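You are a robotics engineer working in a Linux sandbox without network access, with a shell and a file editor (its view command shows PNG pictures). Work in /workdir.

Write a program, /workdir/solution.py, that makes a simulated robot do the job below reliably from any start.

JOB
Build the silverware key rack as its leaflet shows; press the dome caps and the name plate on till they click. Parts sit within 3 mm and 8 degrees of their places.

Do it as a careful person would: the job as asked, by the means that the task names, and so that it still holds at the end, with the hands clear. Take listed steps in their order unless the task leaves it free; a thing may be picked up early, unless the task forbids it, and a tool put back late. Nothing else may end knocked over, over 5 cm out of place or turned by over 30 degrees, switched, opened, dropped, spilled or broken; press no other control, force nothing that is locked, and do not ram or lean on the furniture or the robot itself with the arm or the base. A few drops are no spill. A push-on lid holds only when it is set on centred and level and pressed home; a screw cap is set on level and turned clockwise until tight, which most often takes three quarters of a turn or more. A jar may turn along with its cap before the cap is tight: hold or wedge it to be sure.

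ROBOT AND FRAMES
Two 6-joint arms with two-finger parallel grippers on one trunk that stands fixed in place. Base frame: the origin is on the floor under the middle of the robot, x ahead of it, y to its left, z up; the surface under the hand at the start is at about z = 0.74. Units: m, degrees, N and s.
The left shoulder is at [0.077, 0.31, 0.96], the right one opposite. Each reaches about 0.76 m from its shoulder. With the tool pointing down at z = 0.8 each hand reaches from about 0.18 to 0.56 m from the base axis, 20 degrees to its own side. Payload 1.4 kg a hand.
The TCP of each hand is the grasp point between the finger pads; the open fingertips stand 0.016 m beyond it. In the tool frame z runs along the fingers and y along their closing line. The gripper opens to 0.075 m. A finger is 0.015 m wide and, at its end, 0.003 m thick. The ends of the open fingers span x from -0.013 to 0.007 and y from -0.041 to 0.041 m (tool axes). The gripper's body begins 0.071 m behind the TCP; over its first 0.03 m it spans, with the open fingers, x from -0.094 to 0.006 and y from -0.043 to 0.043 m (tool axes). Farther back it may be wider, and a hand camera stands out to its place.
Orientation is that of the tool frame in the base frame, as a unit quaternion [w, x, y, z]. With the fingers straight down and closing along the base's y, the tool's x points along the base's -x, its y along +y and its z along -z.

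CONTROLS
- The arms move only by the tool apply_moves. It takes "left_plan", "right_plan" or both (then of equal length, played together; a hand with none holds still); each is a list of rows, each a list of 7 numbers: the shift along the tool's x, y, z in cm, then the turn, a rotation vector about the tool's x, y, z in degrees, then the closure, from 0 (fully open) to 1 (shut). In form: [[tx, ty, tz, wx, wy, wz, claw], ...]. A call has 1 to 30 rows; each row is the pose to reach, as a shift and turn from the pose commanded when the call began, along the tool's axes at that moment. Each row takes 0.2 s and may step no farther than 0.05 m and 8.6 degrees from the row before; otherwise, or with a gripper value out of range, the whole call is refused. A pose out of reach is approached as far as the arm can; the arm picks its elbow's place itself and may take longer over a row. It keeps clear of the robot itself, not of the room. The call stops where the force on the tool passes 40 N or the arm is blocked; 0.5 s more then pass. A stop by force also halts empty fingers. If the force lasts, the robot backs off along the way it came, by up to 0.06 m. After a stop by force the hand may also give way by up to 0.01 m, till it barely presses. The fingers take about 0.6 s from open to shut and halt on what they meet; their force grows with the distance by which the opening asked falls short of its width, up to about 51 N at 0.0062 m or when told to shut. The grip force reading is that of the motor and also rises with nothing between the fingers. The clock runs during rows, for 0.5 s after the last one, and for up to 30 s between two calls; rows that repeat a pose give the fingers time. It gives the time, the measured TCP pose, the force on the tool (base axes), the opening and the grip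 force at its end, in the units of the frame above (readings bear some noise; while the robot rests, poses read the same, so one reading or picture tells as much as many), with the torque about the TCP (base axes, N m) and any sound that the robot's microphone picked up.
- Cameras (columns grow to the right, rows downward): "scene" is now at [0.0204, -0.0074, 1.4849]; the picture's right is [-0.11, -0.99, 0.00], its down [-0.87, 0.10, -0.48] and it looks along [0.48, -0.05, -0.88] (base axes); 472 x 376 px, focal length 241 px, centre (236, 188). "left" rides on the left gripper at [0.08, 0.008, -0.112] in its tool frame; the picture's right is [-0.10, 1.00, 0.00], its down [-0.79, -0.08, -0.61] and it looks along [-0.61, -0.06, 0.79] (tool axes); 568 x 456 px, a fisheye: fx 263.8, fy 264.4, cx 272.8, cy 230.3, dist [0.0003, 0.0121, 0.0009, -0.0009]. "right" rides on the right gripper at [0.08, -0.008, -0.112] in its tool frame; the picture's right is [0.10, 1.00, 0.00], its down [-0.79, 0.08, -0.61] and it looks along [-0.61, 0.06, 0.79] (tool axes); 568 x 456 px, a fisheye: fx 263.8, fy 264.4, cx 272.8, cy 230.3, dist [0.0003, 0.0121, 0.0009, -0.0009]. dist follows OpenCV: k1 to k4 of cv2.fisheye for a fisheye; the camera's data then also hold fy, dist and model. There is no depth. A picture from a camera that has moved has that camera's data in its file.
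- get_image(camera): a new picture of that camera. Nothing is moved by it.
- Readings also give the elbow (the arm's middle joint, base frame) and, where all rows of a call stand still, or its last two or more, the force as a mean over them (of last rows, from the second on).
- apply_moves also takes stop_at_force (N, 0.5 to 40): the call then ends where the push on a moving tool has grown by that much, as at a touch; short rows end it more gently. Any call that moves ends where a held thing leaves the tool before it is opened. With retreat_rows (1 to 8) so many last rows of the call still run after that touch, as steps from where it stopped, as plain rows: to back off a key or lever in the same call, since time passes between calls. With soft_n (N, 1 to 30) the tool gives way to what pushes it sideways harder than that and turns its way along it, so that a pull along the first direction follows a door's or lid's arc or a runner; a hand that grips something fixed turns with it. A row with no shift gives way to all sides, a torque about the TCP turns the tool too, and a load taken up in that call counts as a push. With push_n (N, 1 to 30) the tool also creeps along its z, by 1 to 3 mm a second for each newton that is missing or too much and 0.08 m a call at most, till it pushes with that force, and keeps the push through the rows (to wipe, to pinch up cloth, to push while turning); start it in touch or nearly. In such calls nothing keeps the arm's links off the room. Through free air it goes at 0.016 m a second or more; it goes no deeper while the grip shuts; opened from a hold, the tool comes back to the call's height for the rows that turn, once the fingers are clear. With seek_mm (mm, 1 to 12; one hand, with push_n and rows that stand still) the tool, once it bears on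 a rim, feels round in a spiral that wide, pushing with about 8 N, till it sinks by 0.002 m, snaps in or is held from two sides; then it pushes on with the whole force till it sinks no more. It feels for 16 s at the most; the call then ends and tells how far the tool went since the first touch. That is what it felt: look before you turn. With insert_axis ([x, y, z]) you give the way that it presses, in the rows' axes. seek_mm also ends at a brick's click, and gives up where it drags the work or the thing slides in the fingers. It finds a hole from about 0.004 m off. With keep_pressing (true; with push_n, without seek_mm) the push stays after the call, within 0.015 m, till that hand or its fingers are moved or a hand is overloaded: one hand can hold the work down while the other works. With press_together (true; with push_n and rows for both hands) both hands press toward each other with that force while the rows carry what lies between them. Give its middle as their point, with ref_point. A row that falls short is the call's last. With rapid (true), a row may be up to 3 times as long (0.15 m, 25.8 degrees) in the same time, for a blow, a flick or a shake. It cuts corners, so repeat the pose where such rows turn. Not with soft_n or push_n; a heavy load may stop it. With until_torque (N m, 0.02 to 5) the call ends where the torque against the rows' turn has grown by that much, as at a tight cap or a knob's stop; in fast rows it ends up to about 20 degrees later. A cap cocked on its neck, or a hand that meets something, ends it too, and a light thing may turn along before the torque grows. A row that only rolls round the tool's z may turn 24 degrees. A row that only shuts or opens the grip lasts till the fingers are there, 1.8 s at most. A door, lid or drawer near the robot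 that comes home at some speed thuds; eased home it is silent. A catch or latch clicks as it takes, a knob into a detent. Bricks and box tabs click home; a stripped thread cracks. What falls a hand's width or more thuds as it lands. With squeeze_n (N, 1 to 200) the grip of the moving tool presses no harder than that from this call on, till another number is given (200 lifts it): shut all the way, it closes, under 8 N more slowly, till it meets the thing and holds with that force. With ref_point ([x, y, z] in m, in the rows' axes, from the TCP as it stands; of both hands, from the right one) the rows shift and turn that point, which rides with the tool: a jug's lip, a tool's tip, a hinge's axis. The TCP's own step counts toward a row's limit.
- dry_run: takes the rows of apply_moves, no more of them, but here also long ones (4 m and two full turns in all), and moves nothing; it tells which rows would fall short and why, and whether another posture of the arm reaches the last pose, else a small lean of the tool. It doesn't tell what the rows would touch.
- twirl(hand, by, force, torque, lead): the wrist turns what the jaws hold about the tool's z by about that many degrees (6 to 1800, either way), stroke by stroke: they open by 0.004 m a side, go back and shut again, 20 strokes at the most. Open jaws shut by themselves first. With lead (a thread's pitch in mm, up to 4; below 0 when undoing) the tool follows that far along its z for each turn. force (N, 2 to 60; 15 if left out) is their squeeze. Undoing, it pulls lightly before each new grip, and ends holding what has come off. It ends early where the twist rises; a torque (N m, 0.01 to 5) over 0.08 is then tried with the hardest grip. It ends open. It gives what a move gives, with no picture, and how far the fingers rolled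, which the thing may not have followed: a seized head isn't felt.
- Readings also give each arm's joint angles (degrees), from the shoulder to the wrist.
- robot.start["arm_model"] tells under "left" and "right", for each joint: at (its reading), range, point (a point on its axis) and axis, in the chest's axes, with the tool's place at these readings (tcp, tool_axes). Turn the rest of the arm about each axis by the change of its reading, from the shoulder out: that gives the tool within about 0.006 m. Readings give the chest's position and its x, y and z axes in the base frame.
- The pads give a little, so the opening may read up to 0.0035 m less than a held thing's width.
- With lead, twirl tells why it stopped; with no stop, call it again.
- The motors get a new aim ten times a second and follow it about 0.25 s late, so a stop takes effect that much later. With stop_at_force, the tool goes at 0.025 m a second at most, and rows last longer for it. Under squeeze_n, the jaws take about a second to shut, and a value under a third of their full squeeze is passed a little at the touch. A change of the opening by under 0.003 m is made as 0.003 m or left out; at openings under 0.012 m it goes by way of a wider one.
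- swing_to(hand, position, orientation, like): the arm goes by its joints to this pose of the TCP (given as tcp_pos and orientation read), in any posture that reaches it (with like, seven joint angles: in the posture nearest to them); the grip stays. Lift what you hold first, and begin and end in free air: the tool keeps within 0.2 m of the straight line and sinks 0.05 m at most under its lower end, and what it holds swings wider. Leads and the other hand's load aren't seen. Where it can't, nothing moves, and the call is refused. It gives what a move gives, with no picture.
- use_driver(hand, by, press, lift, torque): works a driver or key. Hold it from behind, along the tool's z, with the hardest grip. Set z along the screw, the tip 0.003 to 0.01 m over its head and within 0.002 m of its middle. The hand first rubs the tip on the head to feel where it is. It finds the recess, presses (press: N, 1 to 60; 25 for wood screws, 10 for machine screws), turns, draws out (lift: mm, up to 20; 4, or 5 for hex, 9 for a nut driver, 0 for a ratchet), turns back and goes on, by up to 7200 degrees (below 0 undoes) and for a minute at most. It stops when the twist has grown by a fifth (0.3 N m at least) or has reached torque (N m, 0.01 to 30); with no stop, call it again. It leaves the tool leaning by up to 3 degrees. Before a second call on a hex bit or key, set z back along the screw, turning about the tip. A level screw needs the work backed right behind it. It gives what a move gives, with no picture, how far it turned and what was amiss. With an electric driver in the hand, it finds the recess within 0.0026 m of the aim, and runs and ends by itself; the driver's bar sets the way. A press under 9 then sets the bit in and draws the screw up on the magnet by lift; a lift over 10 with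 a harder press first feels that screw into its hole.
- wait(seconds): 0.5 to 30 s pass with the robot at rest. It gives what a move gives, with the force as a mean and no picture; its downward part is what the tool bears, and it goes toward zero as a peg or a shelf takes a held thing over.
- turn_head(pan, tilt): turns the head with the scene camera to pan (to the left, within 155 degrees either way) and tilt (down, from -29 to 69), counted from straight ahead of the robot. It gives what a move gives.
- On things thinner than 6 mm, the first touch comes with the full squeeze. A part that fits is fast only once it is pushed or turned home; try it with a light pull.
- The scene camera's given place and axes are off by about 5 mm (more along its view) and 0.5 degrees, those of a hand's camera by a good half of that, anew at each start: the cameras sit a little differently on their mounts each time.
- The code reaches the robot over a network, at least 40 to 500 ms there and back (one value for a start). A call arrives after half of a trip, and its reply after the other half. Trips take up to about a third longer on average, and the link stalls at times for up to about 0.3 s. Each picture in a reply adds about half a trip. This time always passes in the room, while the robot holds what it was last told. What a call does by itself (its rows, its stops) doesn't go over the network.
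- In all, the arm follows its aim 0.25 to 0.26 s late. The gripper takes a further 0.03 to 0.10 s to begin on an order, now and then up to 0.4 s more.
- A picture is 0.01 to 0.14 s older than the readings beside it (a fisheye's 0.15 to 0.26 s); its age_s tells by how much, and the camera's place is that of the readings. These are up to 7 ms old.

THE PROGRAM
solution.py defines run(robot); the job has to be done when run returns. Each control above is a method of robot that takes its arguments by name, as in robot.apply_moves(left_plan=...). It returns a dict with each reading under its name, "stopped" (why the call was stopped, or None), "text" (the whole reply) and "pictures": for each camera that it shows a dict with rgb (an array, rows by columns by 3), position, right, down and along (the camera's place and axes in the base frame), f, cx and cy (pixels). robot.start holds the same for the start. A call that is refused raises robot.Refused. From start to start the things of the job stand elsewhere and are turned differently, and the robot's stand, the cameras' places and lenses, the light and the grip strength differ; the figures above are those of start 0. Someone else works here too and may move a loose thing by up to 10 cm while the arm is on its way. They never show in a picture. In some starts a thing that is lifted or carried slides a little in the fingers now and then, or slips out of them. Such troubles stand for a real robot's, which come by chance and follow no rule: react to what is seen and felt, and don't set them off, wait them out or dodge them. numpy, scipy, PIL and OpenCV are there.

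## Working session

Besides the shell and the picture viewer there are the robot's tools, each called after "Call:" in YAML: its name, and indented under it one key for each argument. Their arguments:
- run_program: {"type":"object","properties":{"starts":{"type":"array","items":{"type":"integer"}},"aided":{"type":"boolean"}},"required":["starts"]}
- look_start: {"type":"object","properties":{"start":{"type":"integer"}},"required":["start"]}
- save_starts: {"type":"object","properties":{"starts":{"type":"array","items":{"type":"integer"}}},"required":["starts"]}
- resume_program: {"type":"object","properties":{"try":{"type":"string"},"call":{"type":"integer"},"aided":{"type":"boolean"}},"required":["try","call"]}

Start 0 reads:
clock: 0.0
left_tcp_pos: [0.2727, 0.4502, 1.0152]
left_orientation: [-0.001, -0.006, 1.0, 0.005]
left_wrist_force: [0.4, 1.2, 0.1]
left_moment: [0.0, 0.05, 0.03]
left_grip_width: 0.075
left_gripper_force: 0.0
left_joint angles: [-30.1, 5.8, 0.0, 90.4, 83.6, 90.5, -29.4]
left_elbow: [0.1, 0.323, 1.223]
right_tcp_pos: [0.2523, -0.4786, 0.9726]
right_orientation: [-0.007, 0.005, 1.0, 0.0]
right_wrist_force: [0.2, 0.1, 0.6]
right_moment: [-0.01, -0.01, 0.02]
right_grip_width: 0.075
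right_gripper_force: 0.1
right_joint angles: [-36.8, 5.9, 0.0, 100.2, 74.5, 90.5, -36.2]
right_elbow: [0.0981, -0.328, 1.223]
chest position: [-0.0, -0.0001, 0.96]
chest axes: [[1.0, 0.0, 0.0], [0.0, 1.0, 0.0], [0.0, 0.0, 1.0]]
head pan, tilt: [-6.4, 61.3]
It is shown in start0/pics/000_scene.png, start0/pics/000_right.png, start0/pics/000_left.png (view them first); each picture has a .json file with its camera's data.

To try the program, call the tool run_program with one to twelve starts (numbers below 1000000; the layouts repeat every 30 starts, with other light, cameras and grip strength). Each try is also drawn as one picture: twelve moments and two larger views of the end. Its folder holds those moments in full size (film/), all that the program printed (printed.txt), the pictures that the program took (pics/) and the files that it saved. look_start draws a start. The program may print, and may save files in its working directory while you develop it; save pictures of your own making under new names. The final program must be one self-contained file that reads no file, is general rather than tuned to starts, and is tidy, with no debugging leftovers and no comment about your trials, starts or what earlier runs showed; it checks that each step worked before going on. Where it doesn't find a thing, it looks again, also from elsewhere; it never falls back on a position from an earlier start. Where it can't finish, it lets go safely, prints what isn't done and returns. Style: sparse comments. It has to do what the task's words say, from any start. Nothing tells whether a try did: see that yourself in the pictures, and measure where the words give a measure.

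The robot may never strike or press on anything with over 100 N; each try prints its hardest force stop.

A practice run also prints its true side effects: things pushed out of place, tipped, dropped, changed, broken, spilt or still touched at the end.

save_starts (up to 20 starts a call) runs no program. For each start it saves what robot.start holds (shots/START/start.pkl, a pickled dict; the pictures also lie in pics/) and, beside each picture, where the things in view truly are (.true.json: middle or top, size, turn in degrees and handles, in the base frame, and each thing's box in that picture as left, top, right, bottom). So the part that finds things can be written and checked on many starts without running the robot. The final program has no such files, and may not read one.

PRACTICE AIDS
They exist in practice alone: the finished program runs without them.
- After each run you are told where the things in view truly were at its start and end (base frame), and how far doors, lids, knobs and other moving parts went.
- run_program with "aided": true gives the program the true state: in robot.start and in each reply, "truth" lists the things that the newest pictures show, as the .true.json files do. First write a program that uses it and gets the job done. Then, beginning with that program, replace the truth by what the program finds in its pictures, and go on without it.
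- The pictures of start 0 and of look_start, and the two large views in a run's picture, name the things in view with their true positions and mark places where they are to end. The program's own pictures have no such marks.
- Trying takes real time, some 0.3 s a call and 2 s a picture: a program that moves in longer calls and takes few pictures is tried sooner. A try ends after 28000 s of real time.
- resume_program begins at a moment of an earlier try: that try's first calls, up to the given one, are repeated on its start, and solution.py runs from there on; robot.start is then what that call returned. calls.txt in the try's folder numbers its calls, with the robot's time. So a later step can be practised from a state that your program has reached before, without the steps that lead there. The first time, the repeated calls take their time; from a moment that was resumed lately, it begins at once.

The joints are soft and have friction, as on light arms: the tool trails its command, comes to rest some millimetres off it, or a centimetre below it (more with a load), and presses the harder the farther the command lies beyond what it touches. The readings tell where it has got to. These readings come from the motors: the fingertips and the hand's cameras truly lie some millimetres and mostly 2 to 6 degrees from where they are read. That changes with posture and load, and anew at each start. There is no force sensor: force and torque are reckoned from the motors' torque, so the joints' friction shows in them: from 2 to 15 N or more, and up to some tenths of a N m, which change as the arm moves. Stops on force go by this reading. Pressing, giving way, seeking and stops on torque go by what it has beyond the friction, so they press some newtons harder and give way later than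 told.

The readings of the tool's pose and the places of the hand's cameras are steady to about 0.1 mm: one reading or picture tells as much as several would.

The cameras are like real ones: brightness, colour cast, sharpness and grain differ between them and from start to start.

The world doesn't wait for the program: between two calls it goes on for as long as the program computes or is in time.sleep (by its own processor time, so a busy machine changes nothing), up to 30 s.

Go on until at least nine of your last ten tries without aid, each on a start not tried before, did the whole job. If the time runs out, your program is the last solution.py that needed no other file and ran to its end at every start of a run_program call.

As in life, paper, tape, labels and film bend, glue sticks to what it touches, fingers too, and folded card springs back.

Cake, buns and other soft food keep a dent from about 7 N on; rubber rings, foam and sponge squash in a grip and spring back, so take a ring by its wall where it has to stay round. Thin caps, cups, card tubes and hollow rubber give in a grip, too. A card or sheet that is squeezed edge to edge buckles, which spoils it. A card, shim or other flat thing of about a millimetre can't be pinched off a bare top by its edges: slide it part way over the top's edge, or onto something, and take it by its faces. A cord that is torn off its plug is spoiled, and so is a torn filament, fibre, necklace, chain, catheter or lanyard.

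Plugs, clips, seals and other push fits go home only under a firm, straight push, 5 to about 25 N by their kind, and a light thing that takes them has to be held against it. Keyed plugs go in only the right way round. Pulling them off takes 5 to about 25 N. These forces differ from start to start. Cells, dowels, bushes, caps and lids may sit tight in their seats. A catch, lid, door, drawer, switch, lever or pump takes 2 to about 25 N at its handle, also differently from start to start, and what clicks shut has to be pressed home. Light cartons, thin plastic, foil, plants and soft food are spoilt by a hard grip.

```bash
cd /workdir; ls -laR . | head -50; cat start0/pics/*.json; nproc; free -g; python3 -c "import cv2, scipy, numpy; print(cv2.__version__, scipy.__version__, numpy.__version__)"
```

```text
.:
total 16
drwxr-xr-x  4 agent agent 4096 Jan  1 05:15 .
drwxr-xr-x 22 root  root  4096 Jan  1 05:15 ..
drwxr-xr-x  2 agent agent 4096 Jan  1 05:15 pics
drwxr-xr-x  3 agent agent 4096 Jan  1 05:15 start0

./pics:
total 8
drwxr-xr-x 2 agent agent 4096 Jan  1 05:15 .
drwxr-xr-x 4 agent agent 4096 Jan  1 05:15 ..

./start0:
total 12
drwxr-xr-x 3 agent agent 4096 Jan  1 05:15 .
drwxr-xr-x 4 agent agent 4096 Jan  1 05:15 ..
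drwxr-xr-x 2 agent agent 4096 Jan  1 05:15 pics

./start0/pics:
total 992
drwxr-xr-x 2 agent agent   4096 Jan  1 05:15 .
drwxr-xr-x 3 agent agent   4096 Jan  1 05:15 ..
-rw-r--r-- 1 agent agent    274 Jan  1  1970 000_left.json
-rw-r--r-- 1 agent agent 323503 Jan  1  1970 000_left.png
-rw-r--r-- 1 agent agent    273 Jan  1  1970 000_right.json
-rw-r--r-- 1 agent agent 378046 Jan  1  1970 000_right.png
-rw-r--r-- 1 agent agent    197 Jan  1  1970 000_scene.json
-rw-r--r-- 1 agent agent 290383 Jan  1  1970 000_scene.png
{"position": [0.1934, 0.4551, 1.1263], "right": [0.0862, 0.9962, 0.0111], "down": [0.7892, -0.0751, 0.6094], "along": [0.608, -0.0438, -0.7927], "f": 263.8, "cx": 272.8, "cy": 230.3, "fy": 264.4, "dist": [0.0003, 0.0121, 0.0009, -0.0009], "model": "fisheye", "age_s": 0.254}{"position": [0.1741, -0.4858, 1.0848], "right": [-0.0868, 0.9962, 0.0023], "down": [0.7962, 0.068, 0.6012], "along": [0.5988, 0.054, -0.7991], "f": 263.8, "cx": 272.8, "cy": 230.3, "fy": 264.4, "dist": [0.0003, 0.0121, 0.0009, -0.0009], "model": "fisheye", "age_s": 0.215}{"position": [0.0204, -0.0074, 1.4849], "right": [-0.1114, -0.9938, 0.0], "down": [-0.8718, 0.0978, -0.48], "along": [0.477, -0.0535, -0.8773], "f": 240.8, "cx": 236.0, "cy": 188.0, "age_s": 0.029}2
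               total        used        free      shared  buff/cache   available
Mem:               3           0           3           0           0           3
Swap:              0           0           0
4.12.0 1.16.1 2.3.5
```

View /workdir/start0/pics/000_scene.png

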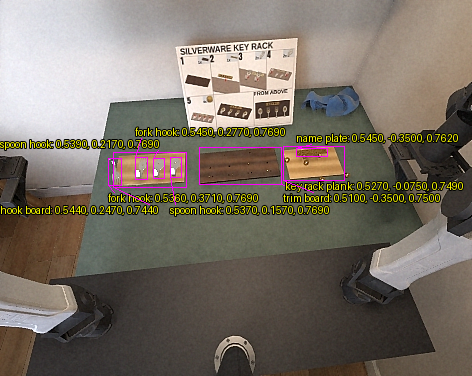

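View /workdir/start0/pics/000_right.png

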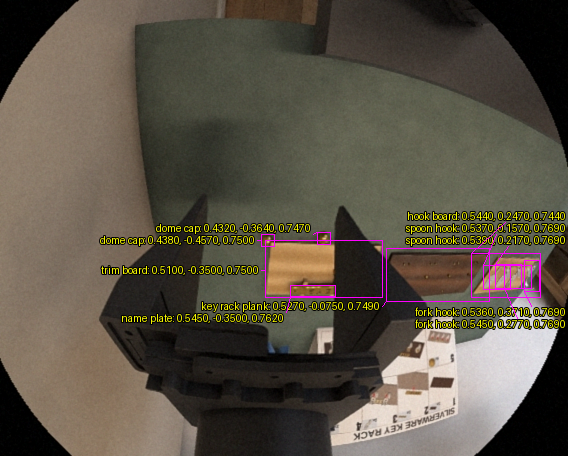

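View /workdir/start0/pics/000_left.png

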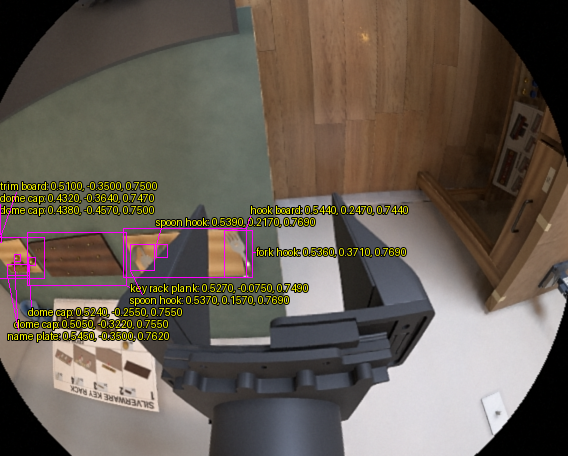

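Call:
save_starts:
  starts: [0,1,2,3,4,5,6,7,8,9,10,11,12,13,14]

```text
shots/0: start.pkl, pics/000_scene.true.json, pics/000_right.true.json, pics/000_left.true.json
shots/1: start.pkl, pics/000_scene.true.json, pics/000_right.true.json, pics/000_left.true.json
shots/2: start.pkl, pics/000_scene.true.json, pics/000_right.true.json, pics/000_left.true.json
shots/3: start.pkl, pics/000_scene.true.json, pics/000_right.true.json, pics/000_left.true.json
shots/4: start.pkl, pics/000_scene.true.json, pics/000_right.true.json, pics/000_left.true.json
shots/5: start.pkl, pics/000_scene.true.json, pics/000_right.true.json, pics/000_left.true.json
shots/6: start.pkl, pics/000_scene.true.json, pics/000_right.true.json, pics/000_left.true.json
shots/7: start.pkl, pics/000_scene.true.json, pics/000_right.true.json, pics/000_left.true.json
shots/8: start.pkl, pics/000_scene.true.json, pics/000_right.true.json, pics/000_left.true.json
shots/9: start.pkl, pics/000_scene.true.json, pics/000_right.true.json, pics/000_left.true.json
shots/10: start.pkl, pics/000_scene.true.json, pics/000_right.true.json, pics/000_left.true.json
shots/11: start.pkl, pics/000_scene.true.json, pics/000_right.true.json, pics/000_left.true.json
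shots/12: start.pkl, pics/000_scene.true.json, pics/000_right.true.json, pics/000_left.true.json
shots/13: start.pkl, pics/000_scene.true.json, pics/000_right.true.json, pics/000_left.true.json
shots/14: start.pkl, pics/000_scene.true.json, pics/000_right.true.json, pics/000_left.true.json
```

```bash
cd /workdir; ls -R shots | head -30; cat shots/0/pics/*scene.true.json
```

```text
shots:
0
1
10
11
12
13
14
2
3
4
5
6
7
8
9

shots/0:
pics
start.pkl

shots/0/pics:
000_left.json
000_left.png
000_left.true.json
000_right.json
000_right.png
000_right.true.json
000_scene.json
000_scene.png
{"time_s": 0.0, "things": [{"name": "key rack plank", "centre": [0.527, -0.075, 0.749], "size": [0.29, 0.13, 0.018], "yaw": -90.0, "tilt": 0, "foot_top_z": [0.74, 0.758], "box": [199, 147, 281, 184]}, {"name": "spoon hook", "centre": [0.539, 0.217, 0.769], "size": [0.037, 0.093, 0.043], "yaw": -92.0, "tilt": 0, "foot_top_z": [0.748, 0.791], "box": [153, 158, 164, 178]}, {"name": "fork hook", "centre": [0.536, 0.371, 0.769], "size": [0.027, 0.099, 0.043], "yaw": 104.0, "tilt": 0, "foot_top_z": [0.748, 0.791], "box": [108, 158, 121, 185]}, {"name": "fork hook", "centre": [0.545, 0.277, 0.769], "size": [0.027, 0.099, 0.043], "yaw": -92.0, "tilt": 0, "foot_top_z": [0.748, 0.791], "box": [135, 157, 147, 179]}, {"name": "spoon hook", "centre": [0.537, 0.157, 0.769], "size": [0.037, 0.093, 0.043], "yaw": -92.0, "tilt": 0, "foot_top_z": [0.748, 0.791], "box": [170, 157, 181, 177]}, {"name": "dome cap", "centre": [0.438, -0.457, 0.75], "size": [0.018, 0.018, 0.014], "yaw": -162.0, "tilt": 31, "foot_top_z": [0.738, 0.763]}, {"name": "dome cap", "centre": [0.524, -0.255, 0.755], "size": [0.018, 0.018, 0.014], "yaw": 72.0, "tilt": 0, "foot_top_z": [0.748, 0.762]}, {"name": "dome cap", "centre": [0.432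, -0.364, 0.747], "size": [0.018, 0.018, 0.014], "yaw": -75.0, "tilt": 0, "foot_top_z": [0.74, 0.754]}, {"name": "dome cap", "centre": [0.505, -0.322, 0.755], "size": [0.018, 0.018, 0.014], "yaw": -134.0, "tilt": 0, "foot_top_z": [0.748, 0.762]}, {"name": "name plate", "centre": [0.545, -0.35, 0.762], "size": [0.112, 0.022, 0.004], "yaw": -90.0, "tilt": 0, "foot_top_z": [0.76, 0.764], "box": [296, 148, 327, 156]}, {"name": "trim board", "centre": [0.51, -0.35, 0.75], "size": [0.2, 0.13, 0.02], "yaw": -90.0, "tilt": 0, "foot_top_z": [0.74, 0.76], "box": [283, 146, 344, 180]}, {"name": "hook board", "centre": [0.544, 0.247, 0.744], "size": [0.25, 0.13, 0.008], "yaw": -92.0, "tilt": 0, "foot_top_z": [0.74, 0.748], "box": [113, 152, 186, 187]}]}
```

Call:
save_starts:
  starts: [15,16,17,18,19,20,21,22,23,24,25,26,27,28,29]

```text
shots/15: start.pkl, pics/000_scene.true.json, pics/000_right.true.json, pics/000_left.true.json
shots/16: start.pkl, pics/000_scene.true.json, pics/000_right.true.json, pics/000_left.true.json
shots/17: start.pkl, pics/000_scene.true.json, pics/000_right.true.json, pics/000_left.true.json
shots/18: start.pkl, pics/000_scene.true.json, pics/000_right.true.json, pics/000_left.true.json
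shots/19: start.pkl, pics/000_scene.true.json, pics/000_right.true.json, pics/000_left.true.json
shots/20: start.pkl, pics/000_scene.true.json, pics/000_right.true.json, pics/000_left.true.json
shots/21: start.pkl, pics/000_scene.true.json, pics/000_right.true.json, pics/000_left.true.json
shots/22: start.pkl, pics/000_scene.true.json, pics/000_right.true.json, pics/000_left.true.json
shots/23: start.pkl, pics/000_scene.true.json, pics/000_right.true.json, pics/000_left.true.json
shots/24: start.pkl, pics/000_scene.true.json, pics/000_right.true.json, pics/000_left.true.json
shots/25: start.pkl, pics/000_scene.true.json, pics/000_right.true.json, pics/000_left.true.json
shots/26: start.pkl, pics/000_scene.true.json, pics/000_right.true.json, pics/000_left.true.json
shots/27: start.pkl, pics/000_scene.true.json, pics/000_right.true.json, pics/000_left.true.json
shots/28: start.pkl, pics/000_scene.true.json, pics/000_right.true.json, pics/000_left.true.json
shots/29: start.pkl, pics/000_scene.true.json, pics/000_right.true.json, pics/000_left.true.json
```

```bash
cd /workdir; python3 -c "
import pickle, numpy as np
s=pickle.load(open('shots/0/start.pkl','rb'))
for k,v in s.items():
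    if k=='pictures':
        for c,p in v.items(): print(c,{a:(b.shape if a=='rgb' else b) for a,b in p.items()})
    else: print(k,repr(v))
from PIL import Image
im=Image.fromarray(s['pictures']['scene']['rgb'])
im.crop((90,20,370,200)).resize((1400,900),Image.BICUBIC).save('/tmp/a.png')
"
```

```text
stopped None
text 'clock: 0.0\nleft_tcp_pos: [0.2727, 0.4502, 1.0152]\nleft_orientation: [-0.001, -0.006, 1.0, 0.005]\nleft_wrist_force: [0.4, 1.2, 0.1]\nleft_moment: [0.0, 0.05, 0.03]\nleft_grip_width: 0.075\nleft_gripper_force: 0.0\nleft_joint angles: [-30.1, 5.8, 0.0, 90.4, 83.6, 90.5, -29.4]\nleft_elbow: [0.1, 0.323, 1.223]\nright_tcp_pos: [0.2523, -0.4786, 0.9726]\nright_orientation: [-0.007, 0.005, 1.0, 0.0]\nright_wrist_force: [0.2, 0.1, 0.6]\nright_moment: [-0.01, -0.01, 0.02]\nright_grip_width: 0.075\nright_gripper_force: 0.1\nright_joint angles: [-36.8, 5.9, 0.0, 100.2, 74.5, 90.5, -36.2]\nright_elbow: [0.0981, -0.328, 1.223]\nchest position: [-0.0, -0.0001, 0.96]\nchest axes: [[1.0, 0.0, 0.0], [0.0, 1.0, 0.0], [0.0, 0.0, 1.0]]\nhead pan, tilt: [-6.4, 61.3]'
clock 0.0
left_tcp_pos [0.2727, 0.4502, 1.0152]
left_orientation [-0.001, -0.006, 1.0, 0.005]
left_wrist_force [0.4, 1.2, 0.1]
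left_moment [0.0, 0.05, 0.03]
left_grip_width 0.075
left_gripper_force 0.0
left_joint angles [-30.1, 5.8, 0.0, 90.4, 83.6, 90.5, -29.4]
left_elbow [0.1, 0.323, 1.223]
right_tcp_pos [0.2523, -0.4786, 0.9726]
right_orientation [-0.007, 0.005, 1.0, 0.0]
right_wrist_force [0.2, 0.1, 0.6]
right_moment [-0.01, -0.01, 0.02]
right_grip_width 0.075
right_gripper_force 0.1
right_joint angles [-36.8, 5.9, 0.0, 100.2, 74.5, 90.5, -36.2]
right_elbow [0.0981, -0.328, 1.223]
chest position [-0.0, -0.0001, 0.96]
chest axes [[1.0, 0.0, 0.0], [0.0, 1.0, 0.0], [0.0, 0.0, 1.0]]
head pan, tilt [-6.4, 61.3]
scene {'position': array([ 0.0204, -0.0074,  1.4849]), 'right': array([-0.1114, -0.9938,  0.    ]), 'down': array([-0.8718,  0.0978, -0.48  ]), 'along': array([ 0.477 , -0.0535, -0.8773]), 'f': 240.8, 'cx': 236.0, 'cy': 188.0, 'age_s': 0.029, 'rgb': (376, 472, 3)}
right {'position': array([ 0.1741, -0.4858,  1.0848]), 'right': array([-0.0868,  0.9962,  0.0023]), 'down': array([0.7962, 0.068 , 0.6012]), 'along': array([ 0.5988,  0.054 , -0.7991]), 'f': 263.8, 'cx': 272.8, 'cy': 230.3, 'fy': 264.4, 'dist': array([ 0.0003,  0.0121,  0.0009, -0.0009]), 'model': 'fisheye', 'age_s': 0.215, 'rgb': (456, 568, 3)}
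left {'position': array([0.1934, 0.4551, 1.1263]), 'right': array([0.0862, 0.9962, 0.0111]), 'down': array([ 0.7892, -0.0751,  0.6094]), 'along': array([ 0.608 , -0.0438, -0.7927]), 'f': 263.8, 'cx': 272.8, 'cy': 230.3, 'fy': 264.4, 'dist': array([ 0.0003,  0.0121,  0.0009, -0.0009]), 'model': 'fisheye', 'age_s': 0.254, 'rgb': (456, 568, 3)}
arm_model {'left': {'at': [-30.07, 5.82, 0.0, 90.44, 83.56, 90.54, -29.42], 'range': [[-148.0, 173.0], [-88.0, 118.0], [0.0, 0.0], [2.0, 175.0], [-88.0, 88.0], [2.0, 178.0], [-118.0, 118.0]], 'point': [[0.06, 0.3, -0.0409], [0.0773, 0.31, 0.0], [0.0773, 0.31, 0.0], [0.1005, 0.3234, 0.2626], [0.3169, 0.4487, 0.2955], [0.3513, 0.4687, 0.2217], [0.317, 0.4492, 0.1862]], 'axis': [[0.0, 0.0, -1.0], [-0.5011, 0.8654, 0.0], [0.0, 0.0, 0.0], [-0.5011, 0.8654, 0.0], [-0.5011, 0.8654, 0.0], [0.8654, 0.5011, 0.003], [0.0021, -0.0097, 1.0]], 'slides': [False, False, False, False, False, False, False], 'tcp': [0.2727, 0.45, 0.0553], 'tool_axes': [[-0.9999, -0.0114, 0.002], [-0.0114, 0.9999, 0.0097], [-0.0021, 0.0097, -1.0]]}, 'right': {'at': [-36.83, 5.89, 0.0, 100.19, 74.54, 90.5, -36.22], 'range': [[-148.0, 173.0], [-88.0, 118.0], [0.0, 0.0], [2.0, 175.0], [-88.0, 88.0], [2.0, 178.0], [-118.0, 118.0]], 'point': [[0.06, -0.3, -0.0409], [0.076, -0.312, 0.0], [0.076, -0.312, 0.0], [0.0977, -0.3282, 0.2626], [0.2995, -0.4793, 0.2524], [0.3304, -0.5025, 0.178], [0.2983, -0.4789, 0.1431]], 'axis': [[0.0, 0.0, 1.0], [0.5994, 0.8004, 0.0], [0.0, 0.0, 0.0], [0.5994, 0.8004, 0.0], [0.5994, 0.8004, 0.0], [-0.8004, 0.5994, 0.0109], [-0.014, -0.0005, -0.9999]], 'slides': [False, False, False, False, False, False, False], 'tcp': [0.2525, -0.4785, 0.0127], 'tool_axes': [[-0.9998, 0.0106, 0.0139], [0.0106, 0.9999, -0.0007], [-0.014, -0.0005, -0.9999]]}}
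```

View /tmp/a.png

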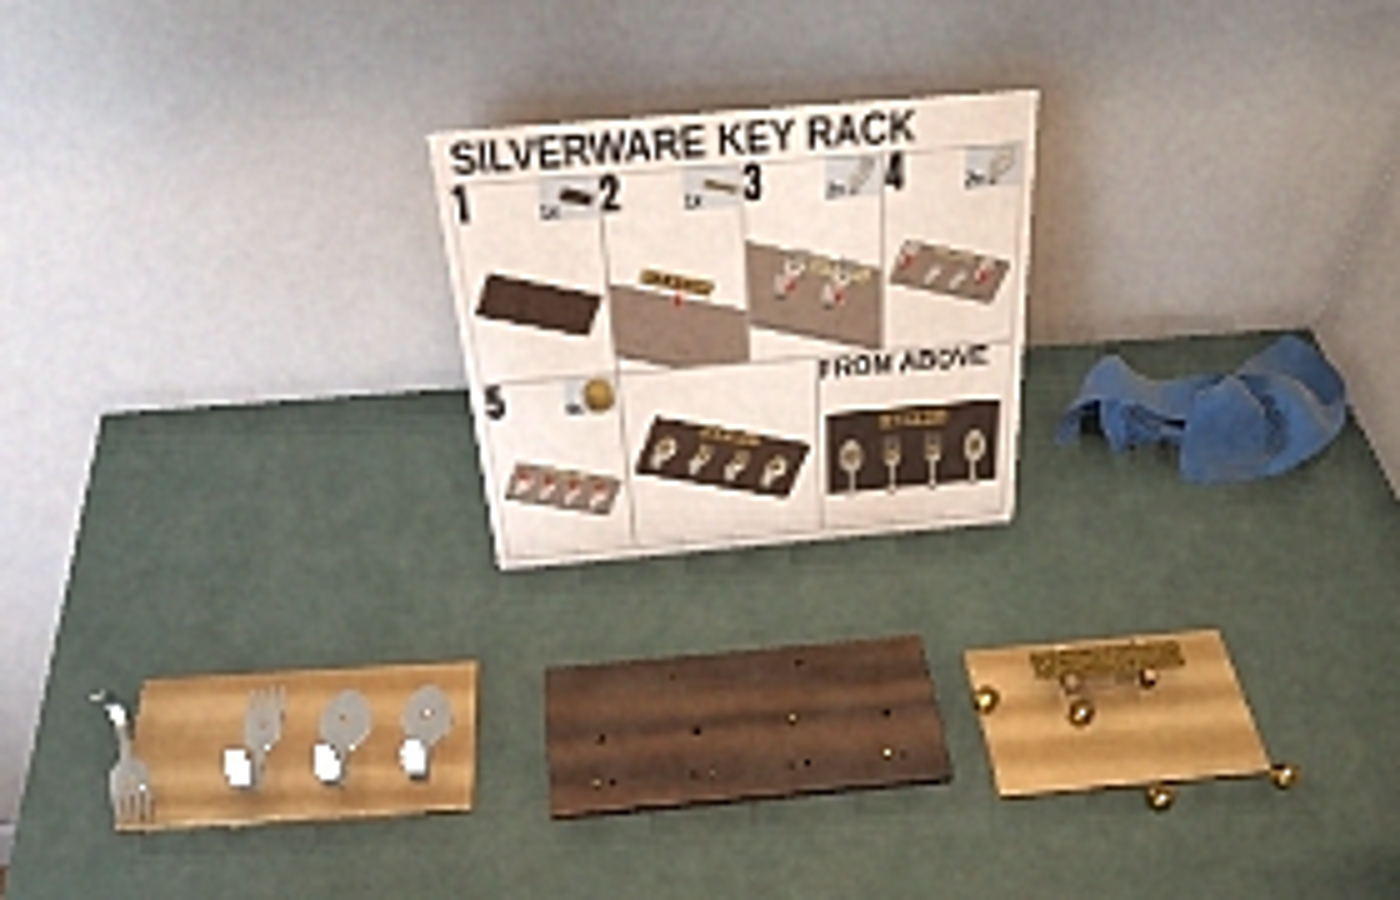

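```bash
cd /workdir; python3 -c "
import pickle, numpy as np, json
from PIL import Image
for k in range(3):
    W=Image.new('RGB',(1888,1128))
    for i in range(10):
        s=pickle.load(open(f'shots/{k*10+i}/start.pkl','rb'))
        W.paste(Image.fromarray(s['pictures']['scene']['rgb']),((i%4)*472,(i//4)*376))
    W.save(f'/tmp/m{k}.png')
for i in range(30):
    t=json.load(open(f'shots/{i}/pics/000_scene.true.json'))['things']
    print(i)
    for x in t: print('   ',x['name'],x['centre'],x['size'],x['yaw'],x['tilt'])
" | head -150
```

```text
0
    key rack plank [0.527, -0.075, 0.749] [0.29, 0.13, 0.018] -90.0 0
    spoon hook [0.539, 0.217, 0.769] [0.037, 0.093, 0.043] -92.0 0
    fork hook [0.536, 0.371, 0.769] [0.027, 0.099, 0.043] 104.0 0
    fork hook [0.545, 0.277, 0.769] [0.027, 0.099, 0.043] -92.0 0
    spoon hook [0.537, 0.157, 0.769] [0.037, 0.093, 0.043] -92.0 0
    dome cap [0.438, -0.457, 0.75] [0.018, 0.018, 0.014] -162.0 31
    dome cap [0.524, -0.255, 0.755] [0.018, 0.018, 0.014] 72.0 0
    dome cap [0.432, -0.364, 0.747] [0.018, 0.018, 0.014] -75.0 0
    dome cap [0.505, -0.322, 0.755] [0.018, 0.018, 0.014] -134.0 0
    name plate [0.545, -0.35, 0.762] [0.112, 0.022, 0.004] -90.0 0
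    trim board [0.51, -0.35, 0.75] [0.2, 0.13, 0.02] -90.0 0
    hook board [0.544, 0.247, 0.744] [0.25, 0.13, 0.008] -92.0 0
1
    key rack plank [0.51, -0.01, 0.749] [0.29, 0.13, 0.018] -86.0 0
    spoon hook [0.513, 0.304, 0.769] [0.037, 0.093, 0.043] -85.0 0
    fork hook [0.565, 0.412, 0.769] [0.027, 0.099, 0.043] -88.0 0
    fork hook [0.511, 0.364, 0.769] [0.027, 0.099, 0.043] -85.0 0
    spoon hook [0.518, 0.244, 0.769] [0.037, 0.093, 0.043] -85.0 0
    dome cap [0.463, -0.229, 0.755] [0.018, 0.018, 0.014] -171.0 0
    dome cap [0.468, -0.354, 0.755] [0.018, 0.018, 0.014] -92.0 0
    dome cap [0.519, -0.395, 0.755] [0.018, 0.018, 0.014] 132.0 0
    dome cap [0.561, -0.406, 0.755] [0.018, 0.018, 0.014] 71.0 0
    name plate [0.536, -0.312, 0.762] [0.112, 0.022, 0.004] -84.0 0
    trim board [0.501, -0.315, 0.75] [0.2, 0.13, 0.02] -84.0 0
    hook board [0.514, 0.334, 0.744] [0.25, 0.13, 0.008] -85.0 0
2
    key rack plank [0.477, -0.074, 0.749] [0.29, 0.13, 0.018] -90.0 0
    spoon hook [0.509, 0.214, 0.769] [0.037, 0.093, 0.043] -94.0 0
    fork hook [0.583, 0.359, 0.769] [0.027, 0.099, 0.043] -21.0 0
    fork hook [0.517, 0.274, 0.769] [0.027, 0.099, 0.043] -94.0 0
    spoon hook [0.505, 0.154, 0.769] [0.037, 0.093, 0.043] -94.0 0
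    dome cap [0.481, -0.256, 0.755] [0.018, 0.018, 0.014] -171.0 0
    dome cap [0.569, -0.241, 0.751] [0.018, 0.018, 0.014] -177.0 35
    dome cap [0.446, -0.386, 0.755] [0.018, 0.018, 0.014] 31.0 0
    dome cap [0.587, -0.347, 0.747] [0.018, 0.018, 0.014] 61.0 0
    name plate [0.545, -0.35, 0.762] [0.112, 0.022, 0.004] -90.0 0
    hook board [0.515, 0.244, 0.744] [0.25, 0.13, 0.008] -94.0 0
    trim board [0.51, -0.35, 0.75] [0.2, 0.13, 0.02] -90.0 0
3
    key rack plank [0.462, 0.039, 0.749] [0.29, 0.13, 0.018] -25.0 0
    spoon hook [0.516, 0.309, 0.769] [0.037, 0.093, 0.043] -94.0 0
    fork hook [0.527, 0.428, 0.769] [0.027, 0.099, 0.043] -94.0 0
    fork hook [0.523, 0.368, 0.769] [0.027, 0.099, 0.043] -94.0 0
    spoon hook [0.513, 0.249, 0.769] [0.037, 0.093, 0.043] -94.0 0
    dome cap [0.5, -0.14, 0.751] [0.018, 0.018, 0.014] 31.0 32
    dome cap [0.573, -0.154, 0.755] [0.018, 0.018, 0.014] 54.0 0
    dome cap [0.435, -0.327, 0.751] [0.018, 0.018, 0.014] 1.0 29
    dome cap [0.587, -0.204, 0.747] [0.018, 0.018, 0.014] 73.0 0
    name plate [0.545, -0.25, 0.762] [0.112, 0.022, 0.004] -90.0 0
    trim board [0.51, -0.25, 0.75] [0.2, 0.13, 0.02] -90.0 0
    hook board [0.522, 0.338, 0.744] [0.25, 0.13, 0.008] -94.0 0
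4
    key rack plank [0.465, -0.063, 0.749] [0.29, 0.13, 0.018] -93.0 0
    spoon hook [0.535, 0.223, 0.769] [0.037, 0.093, 0.043] -81.0 0
    fork hook [0.453, 0.376, 0.768] [0.027, 0.099, 0.043] 73.0 12
    fork hook [0.529, 0.282, 0.769] [0.027, 0.099, 0.043] -81.0 0
    spoon hook [0.545, 0.164, 0.769] [0.037, 0.093, 0.043] -81.0 0
    dome cap [0.546, -0.463, 0.747] [0.018, 0.018, 0.014] 107.0 0
    dome cap [0.548, -0.254, 0.755] [0.018, 0.018, 0.014] 94.0 0
    dome cap [0.589, -0.244, 0.747] [0.018, 0.018, 0.014] -153.0 0
    dome cap [0.417, -0.432, 0.747] [0.018, 0.018, 0.014] -58.0 180
    name plate [0.545, -0.35, 0.762] [0.112, 0.022, 0.004] -90.0 0
    trim board [0.51, -0.35, 0.75] [0.2, 0.13, 0.02] -90.0 0
    hook board [0.534, 0.253, 0.744] [0.25, 0.13, 0.008] -81.0 0
5
    key rack plank [0.522, 0.042, 0.749] [0.29, 0.13, 0.018] -7.0 0
    spoon hook [0.564, 0.277, 0.769] [0.037, 0.093, 0.043] -85.0 0
    fork hook [0.557, 0.397, 0.769] [0.027, 0.099, 0.043] -85.0 0
    fork hook [0.562, 0.337, 0.769] [0.027, 0.099, 0.043] -85.0 0
    spoon hook [0.57, 0.217, 0.769] [0.037, 0.093, 0.043] -85.0 0
    dome cap [0.595, -0.189, 0.747] [0.018, 0.018, 0.014] -70.0 0
    dome cap [0.539, -0.338, 0.755] [0.018, 0.018, 0.014] -42.0 0
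    dome cap [0.485, -0.367, 0.747] [0.018, 0.018, 0.014] -143.0 0
    dome cap [0.552, -0.425, 0.747] [0.018, 0.018, 0.014] -1.0 180
    name plate [0.595, -0.3, 0.762] [0.112, 0.022, 0.004] -90.0 0
    trim board [0.56, -0.3, 0.75] [0.2, 0.13, 0.02] -90.0 0
    hook board [0.565, 0.307, 0.744] [0.25, 0.13, 0.008] -85.0 0
6
    key rack plank [0.463, 0.022, 0.749] [0.29, 0.13, 0.018] 10.0 0
    spoon hook [0.506, 0.305, 0.769] [0.037, 0.093, 0.043] -90.0 0
    fork hook [0.509, 0.425, 0.769] [0.027, 0.099, 0.043] -90.0 0
    fork hook [0.509, 0.365, 0.769] [0.027, 0.099, 0.043] -90.0 0
    spoon hook [0.592, 0.198, 0.764] [0.037, 0.093, 0.043] 93.0 19
    dome cap [0.602, -0.335, 0.748] [0.018, 0.018, 0.014] -15.0 146
    dome cap [0.463, -0.36, 0.747] [0.018, 0.018, 0.014] 146.0 0
    dome cap [0.433, -0.191, 0.747] [0.018, 0.018, 0.014] -149.0 0
    dome cap [0.587, -0.207, 0.747] [0.018, 0.018, 0.014] 2.0 0
    name plate [0.545, -0.25, 0.762] [0.112, 0.022, 0.004] -90.0 0
    hook board [0.51, 0.335, 0.744] [0.25, 0.13, 0.008] -90.0 0
    trim board [0.51, -0.25, 0.75] [0.2, 0.13, 0.02] -90.0 0
7
    key rack plank [0.572, 0.05, 0.749] [0.29, 0.13, 0.018] 89.0 0
    spoon hook [0.526, 0.342, 0.769] [0.037, 0.093, 0.043] -108.0 0
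    fork hook [0.566, 0.456, 0.769] [0.027, 0.099, 0.043] -108.0 0
    fork hook [0.548, 0.399, 0.769] [0.027, 0.099, 0.043] -108.0 0
    spoon hook [0.508, 0.285, 0.769] [0.037, 0.093, 0.043] -108.0 0
    dome cap [0.434, -0.352, 0.747] [0.018, 0.018, 0.014] 49.0 0
    dome cap [0.504, -0.361, 0.747] [0.018, 0.018, 0.014] -45.0 0
    dome cap [0.477, -0.138, 0.747] [0.018, 0.018, 0.014] -9.0 0
    dome cap [0.495, -0.245, 0.755] [0.018, 0.018, 0.014] -157.0 0
    name plate [0.545, -0.25, 0.762] [0.112, 0.022, 0.004] -90.0 0
    hook board [0.539, 0.37, 0.744] [0.25, 0.13, 0.008] -108.0 0
    trim board [0.51, -0.25, 0.75] [0.2, 0.13, 0.02] -90.0 0
8
    key rack plank [0.478, 0.098, 0.749] [0.29, 0.13, 0.018] -12.0 0
    spoon hook [0.513, 0.353, 0.769] [0.037, 0.093, 0.043] -85.0 0
    fork hook [0.505, 0.472, 0.769] [0.027, 0.099, 0.043] -85.0 0
    fork hook [0.531, 0.527, 0.764] [0.027, 0.099, 0.043] 102.0 23
    spoon hook [0.519, 0.293, 0.769] [0.037, 0.093, 0.043] -85.0 0
    dome cap [0.528, -0.075, 0.747] [0.018, 0.018, 0.014] 45.0 180
    dome cap [0.481, -0.251, 0.755] [0.018, 0.018, 0.014] -108.0 0
    dome cap [0.509, -0.312, 0.747] [0.018, 0.018, 0.014] 106.0 0
    dome cap [0.435, -0.109, 0.751] [0.018, 0.018, 0.014] -35.0 32
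    name plate [0.545, -0.2, 0.762] [0.112, 0.022, 0.004] -90.0 0
    hook board [0.514, 0.383, 0.744] [0.25, 0.13, 0.008] -85.0 0
    trim board [0.51, -0.2, 0.75] [0.2, 0.13, 0.02] -90.0 0
9
    key rack plank [0.508, 0.057, 0.749] [0.29, 0.13, 0.018] 170.0 0
    spoon hook [0.517, 0.38, 0.769] [0.037, 0.093, 0.043] -79.0 0
    fork hook [0.498, 0.498, 0.769] [0.027, 0.099, 0.043] -79.0 0
    fork hook [0.509, 0.439, 0.769] [0.027, 0.099, 0.043] -79.0 0
    spoon hook [0.528, 0.321, 0.769] [0.037, 0.093, 0.043] -79.0 0
    dome cap [0.495, -0.239, 0.755] [0.018, 0.018, 0.014] -111.0 0
    dome cap [0.588, -0.185, 0.747] [0.018, 0.018, 0.014] 126.0 0
    dome cap [0.442, -0.09, 0.75] [0.018, 0.018, 0.014] 82.0 30
    dome cap [0.516, -0.089, 0.747] [0.018, 0.018, 0.014] -87.0 0
    name plate [0.545, -0.2, 0.762] [0.112, 0.022, 0.004] -90.0 0
    hook board [0.515, 0.41, 0.744] [0.25, 0.13, 0.008] -79.0 0
    trim board [0.51, -0.2, 0.75] [0.2, 0.13, 0.02] -90.0 0
10
    key rack plank [0.465, -0.085, 0.749] [0.29, 0.13, 0.018] -93.0 0
    spoon hook [0.533, 0.208, 0.769] [0.037, 0.093, 0.043] -97.0 0
    fork hook [0.549, 0.327, 0.769] [0.027, 0.099, 0.043] -96.0 0
    fork hook [0.543, 0.267, 0.769] [0.027, 0.099, 0.043] -96.0 0
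    spoon hook [0.526, 0.148, 0.769] [0.037, 0.093, 0.043] -96.0 0
    dome cap [0.588, -0.384, 0.747] [0.018, 0.018, 0.014] 22.0 0
    dome cap [0.414, -0.27, 0.747] [0.018, 0.018, 0.014] 123.0 180
    dome cap [0.584, -0.428, 0.751] [0.018, 0.018, 0.014] 53.0 34
    dome cap [0.58, -0.24, 0.747] [0.018, 0.018, 0.014] 38.0 0
    name plate [0.545, -0.35, 0.762] [0.112, 0.022, 0.004] -90.0 0
    trim board [0.51, -0.35, 0.75] [0.2, 0.13, 0.02] -90.0 0
    hook board [0.54, 0.237, 0.744] [0.25, 0.13, 0.008] -96.0 0
11
    key rack plank [0.5, -0.125, 0.749] [0.29, 0.13, 0.018] -180.0 0
    spoon hook [0.509, 0.177, 0.769] [0.037, 0.093, 0.043] -95.0 0
    fork hook [0.597, 0.188, 0.764] [0.027, 0.099, 0.043] 4.0 22
    fork hook [0.517, 0.236, 0.769] [0.027, 0.099, 0.043] -95.0 0
    spoon hook [0.503, 0.117, 0.769] [0.037, 0.093, 0.043] -95.0 0
    dome cap [0.416, -0.432, 0.747] [0.018, 0.018, 0.014] 170.0 180Exception ignored on flushing sys.stdout:
BrokenPipeError: [Errno 32] Broken pipe
```

View /tmp/m0.png

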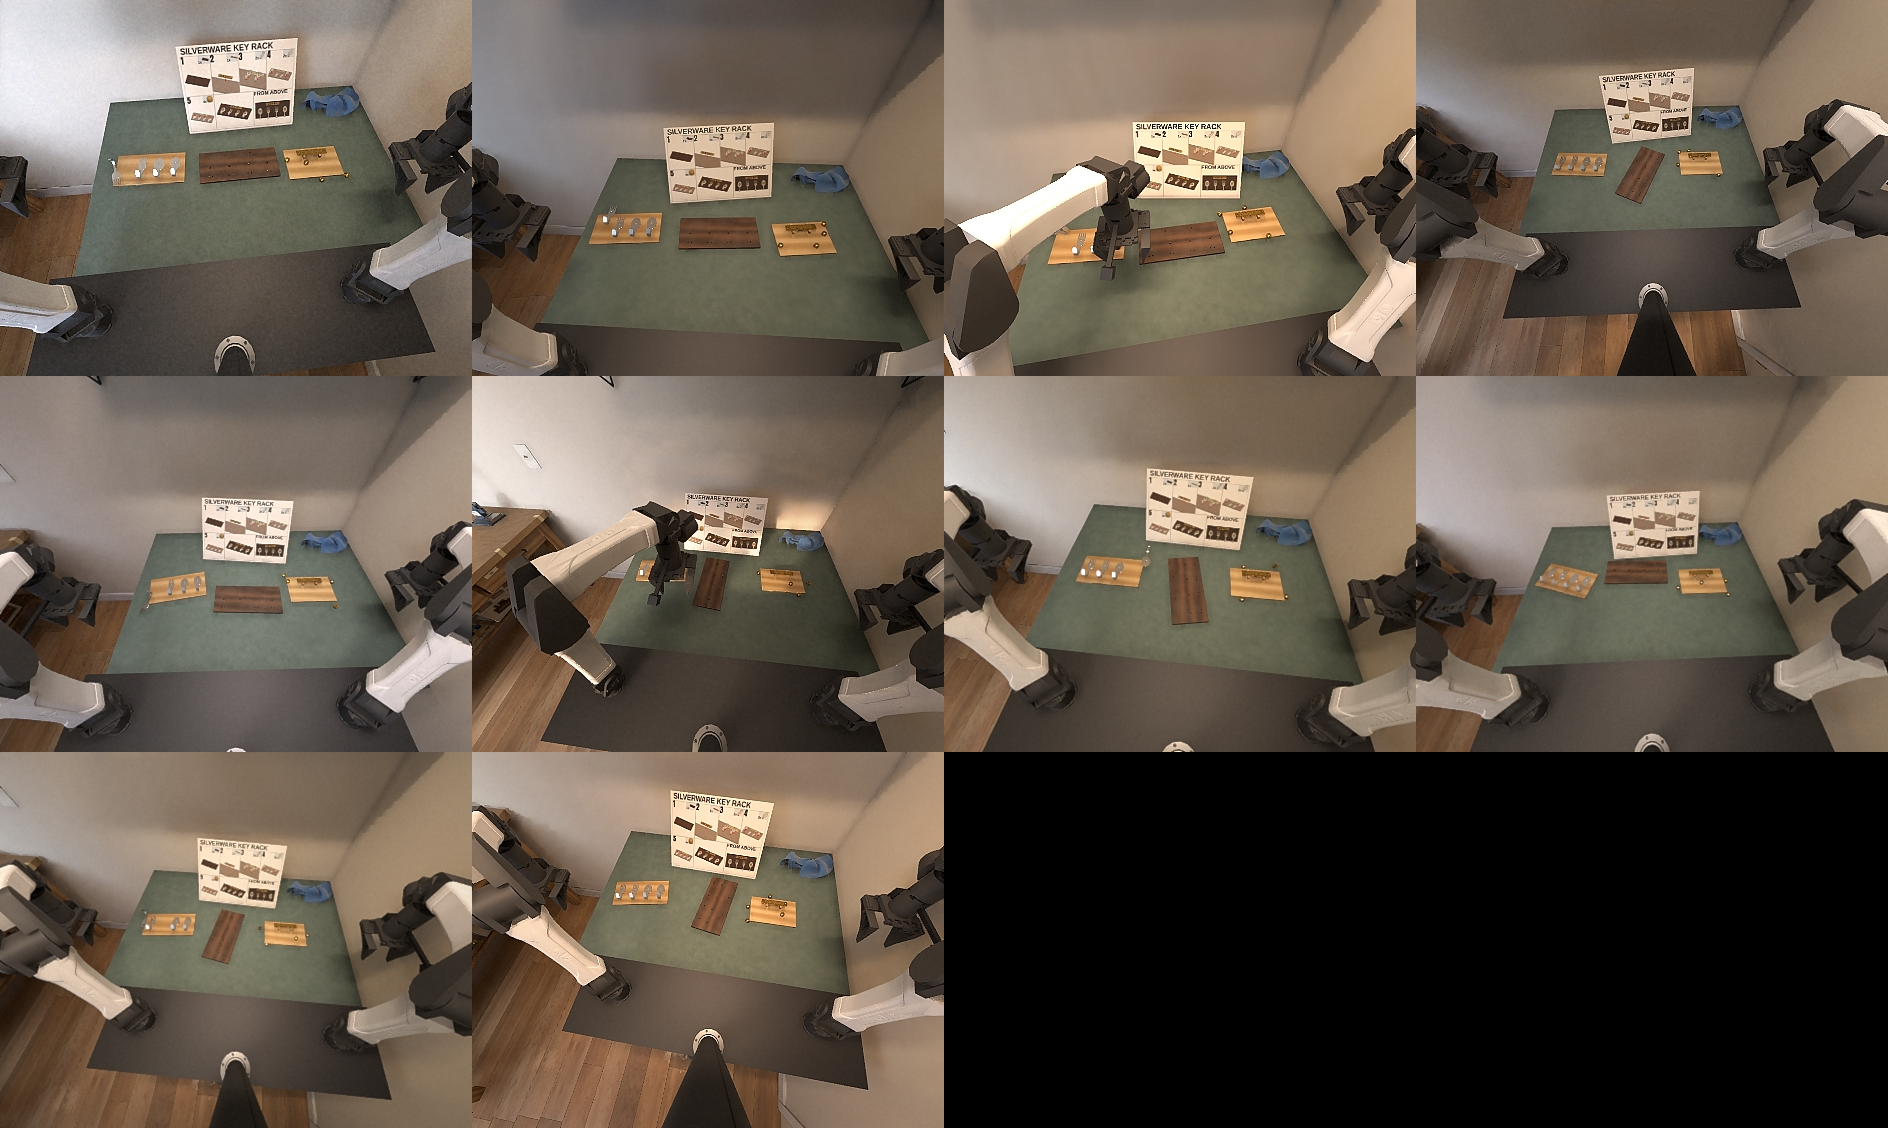

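```bash
cd /workdir; python3 -c "
import pickle, numpy as np, json
for i in range(30):
    T={}
    t=json.load(open(f'shots/{i}/pics/000_scene.true.json'))['things']
    f=lambda x:'(%d,%d,%d y%d t%d)'%(x['centre'][0]*1000,x['centre'][1]*1000,x['centre'][2]*1000-740,x['yaw'],x['tilt'])
    g=lambda n:[x for x in t if x['name']==n]
    hb=g('hook board')[0]
    odd=[x['name'][0]+f(x) for x in t if x['name'].endswith(' hook') and (abs(x['yaw']-hb['yaw'])>1.5 or x['tilt']>0)]
    print(i,'P',*map(f,g('key rack plank')),'N',*map(f,g('name plate')),'HB',f(hb),*odd, len(t))
    print('     C',*map(f,g('dome cap')))
"
```

```text
0 P (527,-75,9 y-90 t0) N (545,-350,22 y-90 t0) HB (544,247,4 y-92 t0) f(536,371,29 y104 t0) 12
     C (438,-457,10 y-162 t31) (524,-255,15 y72 t0) (432,-364,7 y-75 t0) (505,-322,15 y-134 t0)
1 P (510,-10,9 y-86 t0) N (536,-312,22 y-84 t0) HB (514,334,4 y-85 t0) f(565,412,29 y-88 t0) 12
     C (463,-229,15 y-171 t0) (468,-354,15 y-92 t0) (519,-395,15 y132 t0) (561,-406,15 y71 t0)
2 P (477,-74,9 y-90 t0) N (545,-350,22 y-90 t0) HB (515,244,4 y-94 t0) f(583,359,29 y-21 t0) 12
     C (481,-256,15 y-171 t0) (569,-241,11 y-177 t35) (446,-386,15 y31 t0) (587,-347,7 y61 t0)
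3 P (462,39,9 y-25 t0) N (545,-250,22 y-90 t0) HB (522,338,4 y-94 t0) 12
     C (500,-140,11 y31 t32) (573,-154,15 y54 t0) (435,-327,11 y1 t29) (587,-204,7 y73 t0)
4 P (465,-63,9 y-93 t0) N (545,-350,22 y-90 t0) HB (534,253,4 y-81 t0) f(453,376,28 y73 t12) 12
     C (546,-463,7 y107 t0) (548,-254,15 y94 t0) (589,-244,7 y-153 t0) (417,-432,7 y-58 t180)
5 P (522,42,9 y-7 t0) N (595,-300,22 y-90 t0) HB (565,307,4 y-85 t0) 12
     C (595,-189,7 y-70 t0) (539,-338,15 y-42 t0) (485,-367,7 y-143 t0) (552,-425,7 y-1 t180)
6 P (463,22,9 y10 t0) N (545,-250,22 y-90 t0) HB (510,335,4 y-90 t0) s(592,198,24 y93 t19) 12
     C (602,-335,8 y-15 t146) (463,-360,7 y146 t0) (433,-191,7 y-149 t0) (587,-207,7 y2 t0)
7 P (572,50,9 y89 t0) N (545,-250,22 y-90 t0) HB (539,370,4 y-108 t0) 12
     C (434,-352,7 y49 t0) (504,-361,7 y-45 t0) (477,-138,7 y-9 t0) (495,-245,15 y-157 t0)
8 P (478,98,9 y-12 t0) N (545,-200,22 y-90 t0) HB (514,383,4 y-85 t0) f(531,527,24 y102 t23) 12
     C (528,-75,7 y45 t180) (481,-251,15 y-108 t0) (509,-312,7 y106 t0) (435,-109,11 y-35 t32)
9 P (508,57,9 y170 t0) N (545,-200,22 y-90 t0) HB (515,410,4 y-79 t0) 12
     C (495,-239,15 y-111 t0) (588,-185,7 y126 t0) (442,-90,10 y82 t30) (516,-89,7 y-87 t0)
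10 P (465,-85,9 y-93 t0) N (545,-350,22 y-90 t0) HB (540,237,4 y-96 t0) 12
     C (588,-384,7 y22 t0) (414,-270,7 y123 t180) (584,-428,11 y53 t34) (580,-240,7 y38 t0)
11 P (500,-125,9 y-180 t0) N (545,-350,22 y-90 t0) HB (515,206,4 y-95 t0) f(597,188,24 y4 t22) 12
     C (416,-432,7 y170 t180) (585,-395,11 y-47 t28) (433,-387,7 y-104 t0) (460,-255,15 y92 t0)
12 P (482,34,9 y-11 t0) N (545,-250,22 y-90 t0) HB (517,315,4 y-86 t0) 12
     C (529,-166,15 y163 t0) (420,-175,7 y-79 t180) (489,-158,15 y125 t0) (493,-207,15 y55 t0)
13 P (543,35,9 y39 t0) N (605,-260,22 y-91 t0) HB (565,359,4 y-84 t0) f(497,468,29 y111 t0) 12
     C (485,-361,7 y-33 t0) (538,-320,15 y79 t0) (568,-239,15 y137 t0) (492,-282,7 y-68 t0)
14 P (493,-125,9 y-168 t0) N (556,-368,22 y-94 t0) HB (585,258,4 y-90 t0) s(581,111,24 y-86 t14) 12
     C (459,-246,7 y-122 t0) (477,-314,15 y123 t0) (508,-451,15 y105 t0) (520,-279,15 y83 t0)
15 P (505,-45,9 y-174 t0) N (548,-339,22 y-91 t0) HB (532,245,4 y-94 t0) f(544,367,29 y-81 t0) 12
     C (484,-462,7 y59 t0) (482,-261,15 y-14 t0) (432,-395,7 y-37 t0) (438,-309,11 y37 t31)
16 P (567,-64,9 y-85 t0) N (545,-350,22 y-90 t0) HB (534,275,4 y-105 t0) 12
     C (463,-462,7 y-45 t0) (397,-345,7 y43 t0) (510,-239,7 y90 t0) (501,-419,15 y98 t0)
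17 P (496,-11,9 y163 t0) N (545,-250,22 y-90 t0) HB (533,358,4 y-89 t0) 12
     C (557,-151,15 y-110 t0) (589,-363,7 y88 t0) (463,-305,15 y171 t0) (498,-349,15 y20 t0)
18 P (496,16,9 y136 t0) N (545,-250,22 y-90 t0) HB (520,313,4 y-89 t0) f(448,435,29 y-105 t14) f(663,472,21 y5 t0) 12
     C (501,-276,15 y-163 t0) (585,-164,11 y178 t30) (433,-353,7 y71 t0) (586,-317,7 y-11 t0)
19 P (466,-64,9 y178 t0) N (545,-350,22 y-90 t0) HB (512,249,4 y-88 t0) f(442,370,30 y-104 t16) f(612,300,12 y85 t90) 12
     C (499,-461,7 y29 t0) (492,-292,15 y56 t0) (478,-374,15 y-90 t0) (586,-416,7 y1 t0)
20 P (475,76,9 y-88 t0) N (545,-200,22 y-90 t0) HB (517,426,4 y-90 t0) 12
     C (458,-189,15 y151 t0) (588,-171,7 y-175 t0) (508,-198,15 y145 t0) (511,-110,15 y-163 t0)
21 P (502,-13,9 y9 t0) N (545,-300,22 y-90 t0) HB (515,243,4 y-94 t0) 12
     C (461,-172,7 y50 t180) (457,-331,15 y-23 t0) (433,-294,7 y-145 t0) (494,-283,15 y-66 t0)
22 P (463,150,9 y-26 t0) N (539,-129,22 y-91 t0) HB (538,467,4 y-74 t0) f(513,570,29 y83 t0) 12
     C (461,-99,15 y35 t0) (520,-42,15 y73 t0) (442,-180,15 y-20 t0) (438,-255,7 y-8 t180)
23 P (468,-13,9 y-3 t0) N (545,-250,22 y-90 t0) HB (569,345,4 y-82 t0) f(532,481,27 y-61 t12) 12
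     C (587,-341,7 y61 t0) (496,-196,15 y80 t0) (518,-340,15 y28 t0) (585,-189,11 y-144 t32)
24 P (496,103,9 y-171 t0) N (545,-177,22 y-95 t0) HB (515,369,4 y-93 t0) f(586,486,29 y-13 t0) 12
     C (565,-314,7 y-130 t0) (474,-202,15 y-131 t0) (582,-86,15 y131 t0) (501,-303,7 y140 t180)
25 P (474,-63,9 y137 t0) N (545,-350,22 y-90 t0) HB (534,259,4 y-75 t0) f(482,366,29 y-72 t0) 12
     C (587,-270,7 y55 t0) (588,-331,7 y-91 t0) (432,-301,7 y127 t0) (544,-462,7 y-7 t0)
26 P (493,36,9 y174 t0) N (545,-250,22 y-90 t0) HB (572,355,4 y-102 t0) 12
     C (451,-338,15 y119 t0) (431,-191,7 y149 t0) (534,-334,15 y61 t0) (586,-254,10 y-106 t29)
27 P (467,-22,9 y164 t0) N (545,-300,22 y-90 t0) HB (557,292,4 y-104 t0) 12
     C (516,-425,7 y-25 t180) (415,-245,7 y129 t180) (587,-400,7 y101 t0) (437,-406,7 y141 t0)
28 P (471,-30,9 y14 t0) N (537,-288,22 y-90 t0) HB (540,245,4 y-108 t0) 12
     C (588,-246,7 y-31 t0) (643,-312,7 y-100 t0) (450,-350,15 y-89 t0) (507,-373,15 y147 t0)
29 P (477,18,9 y6 t0) N (544,-235,22 y-96 t0) HB (510,335,4 y-90 t0) f(495,475,26 y-118 t18) s(560,196,27 y-5 t12) 12
     C (552,-151,15 y40 t0) (447,-292,15 y-97 t0) (548,-359,7 y88 t0) (443,-359,7 y-42 t0)
```

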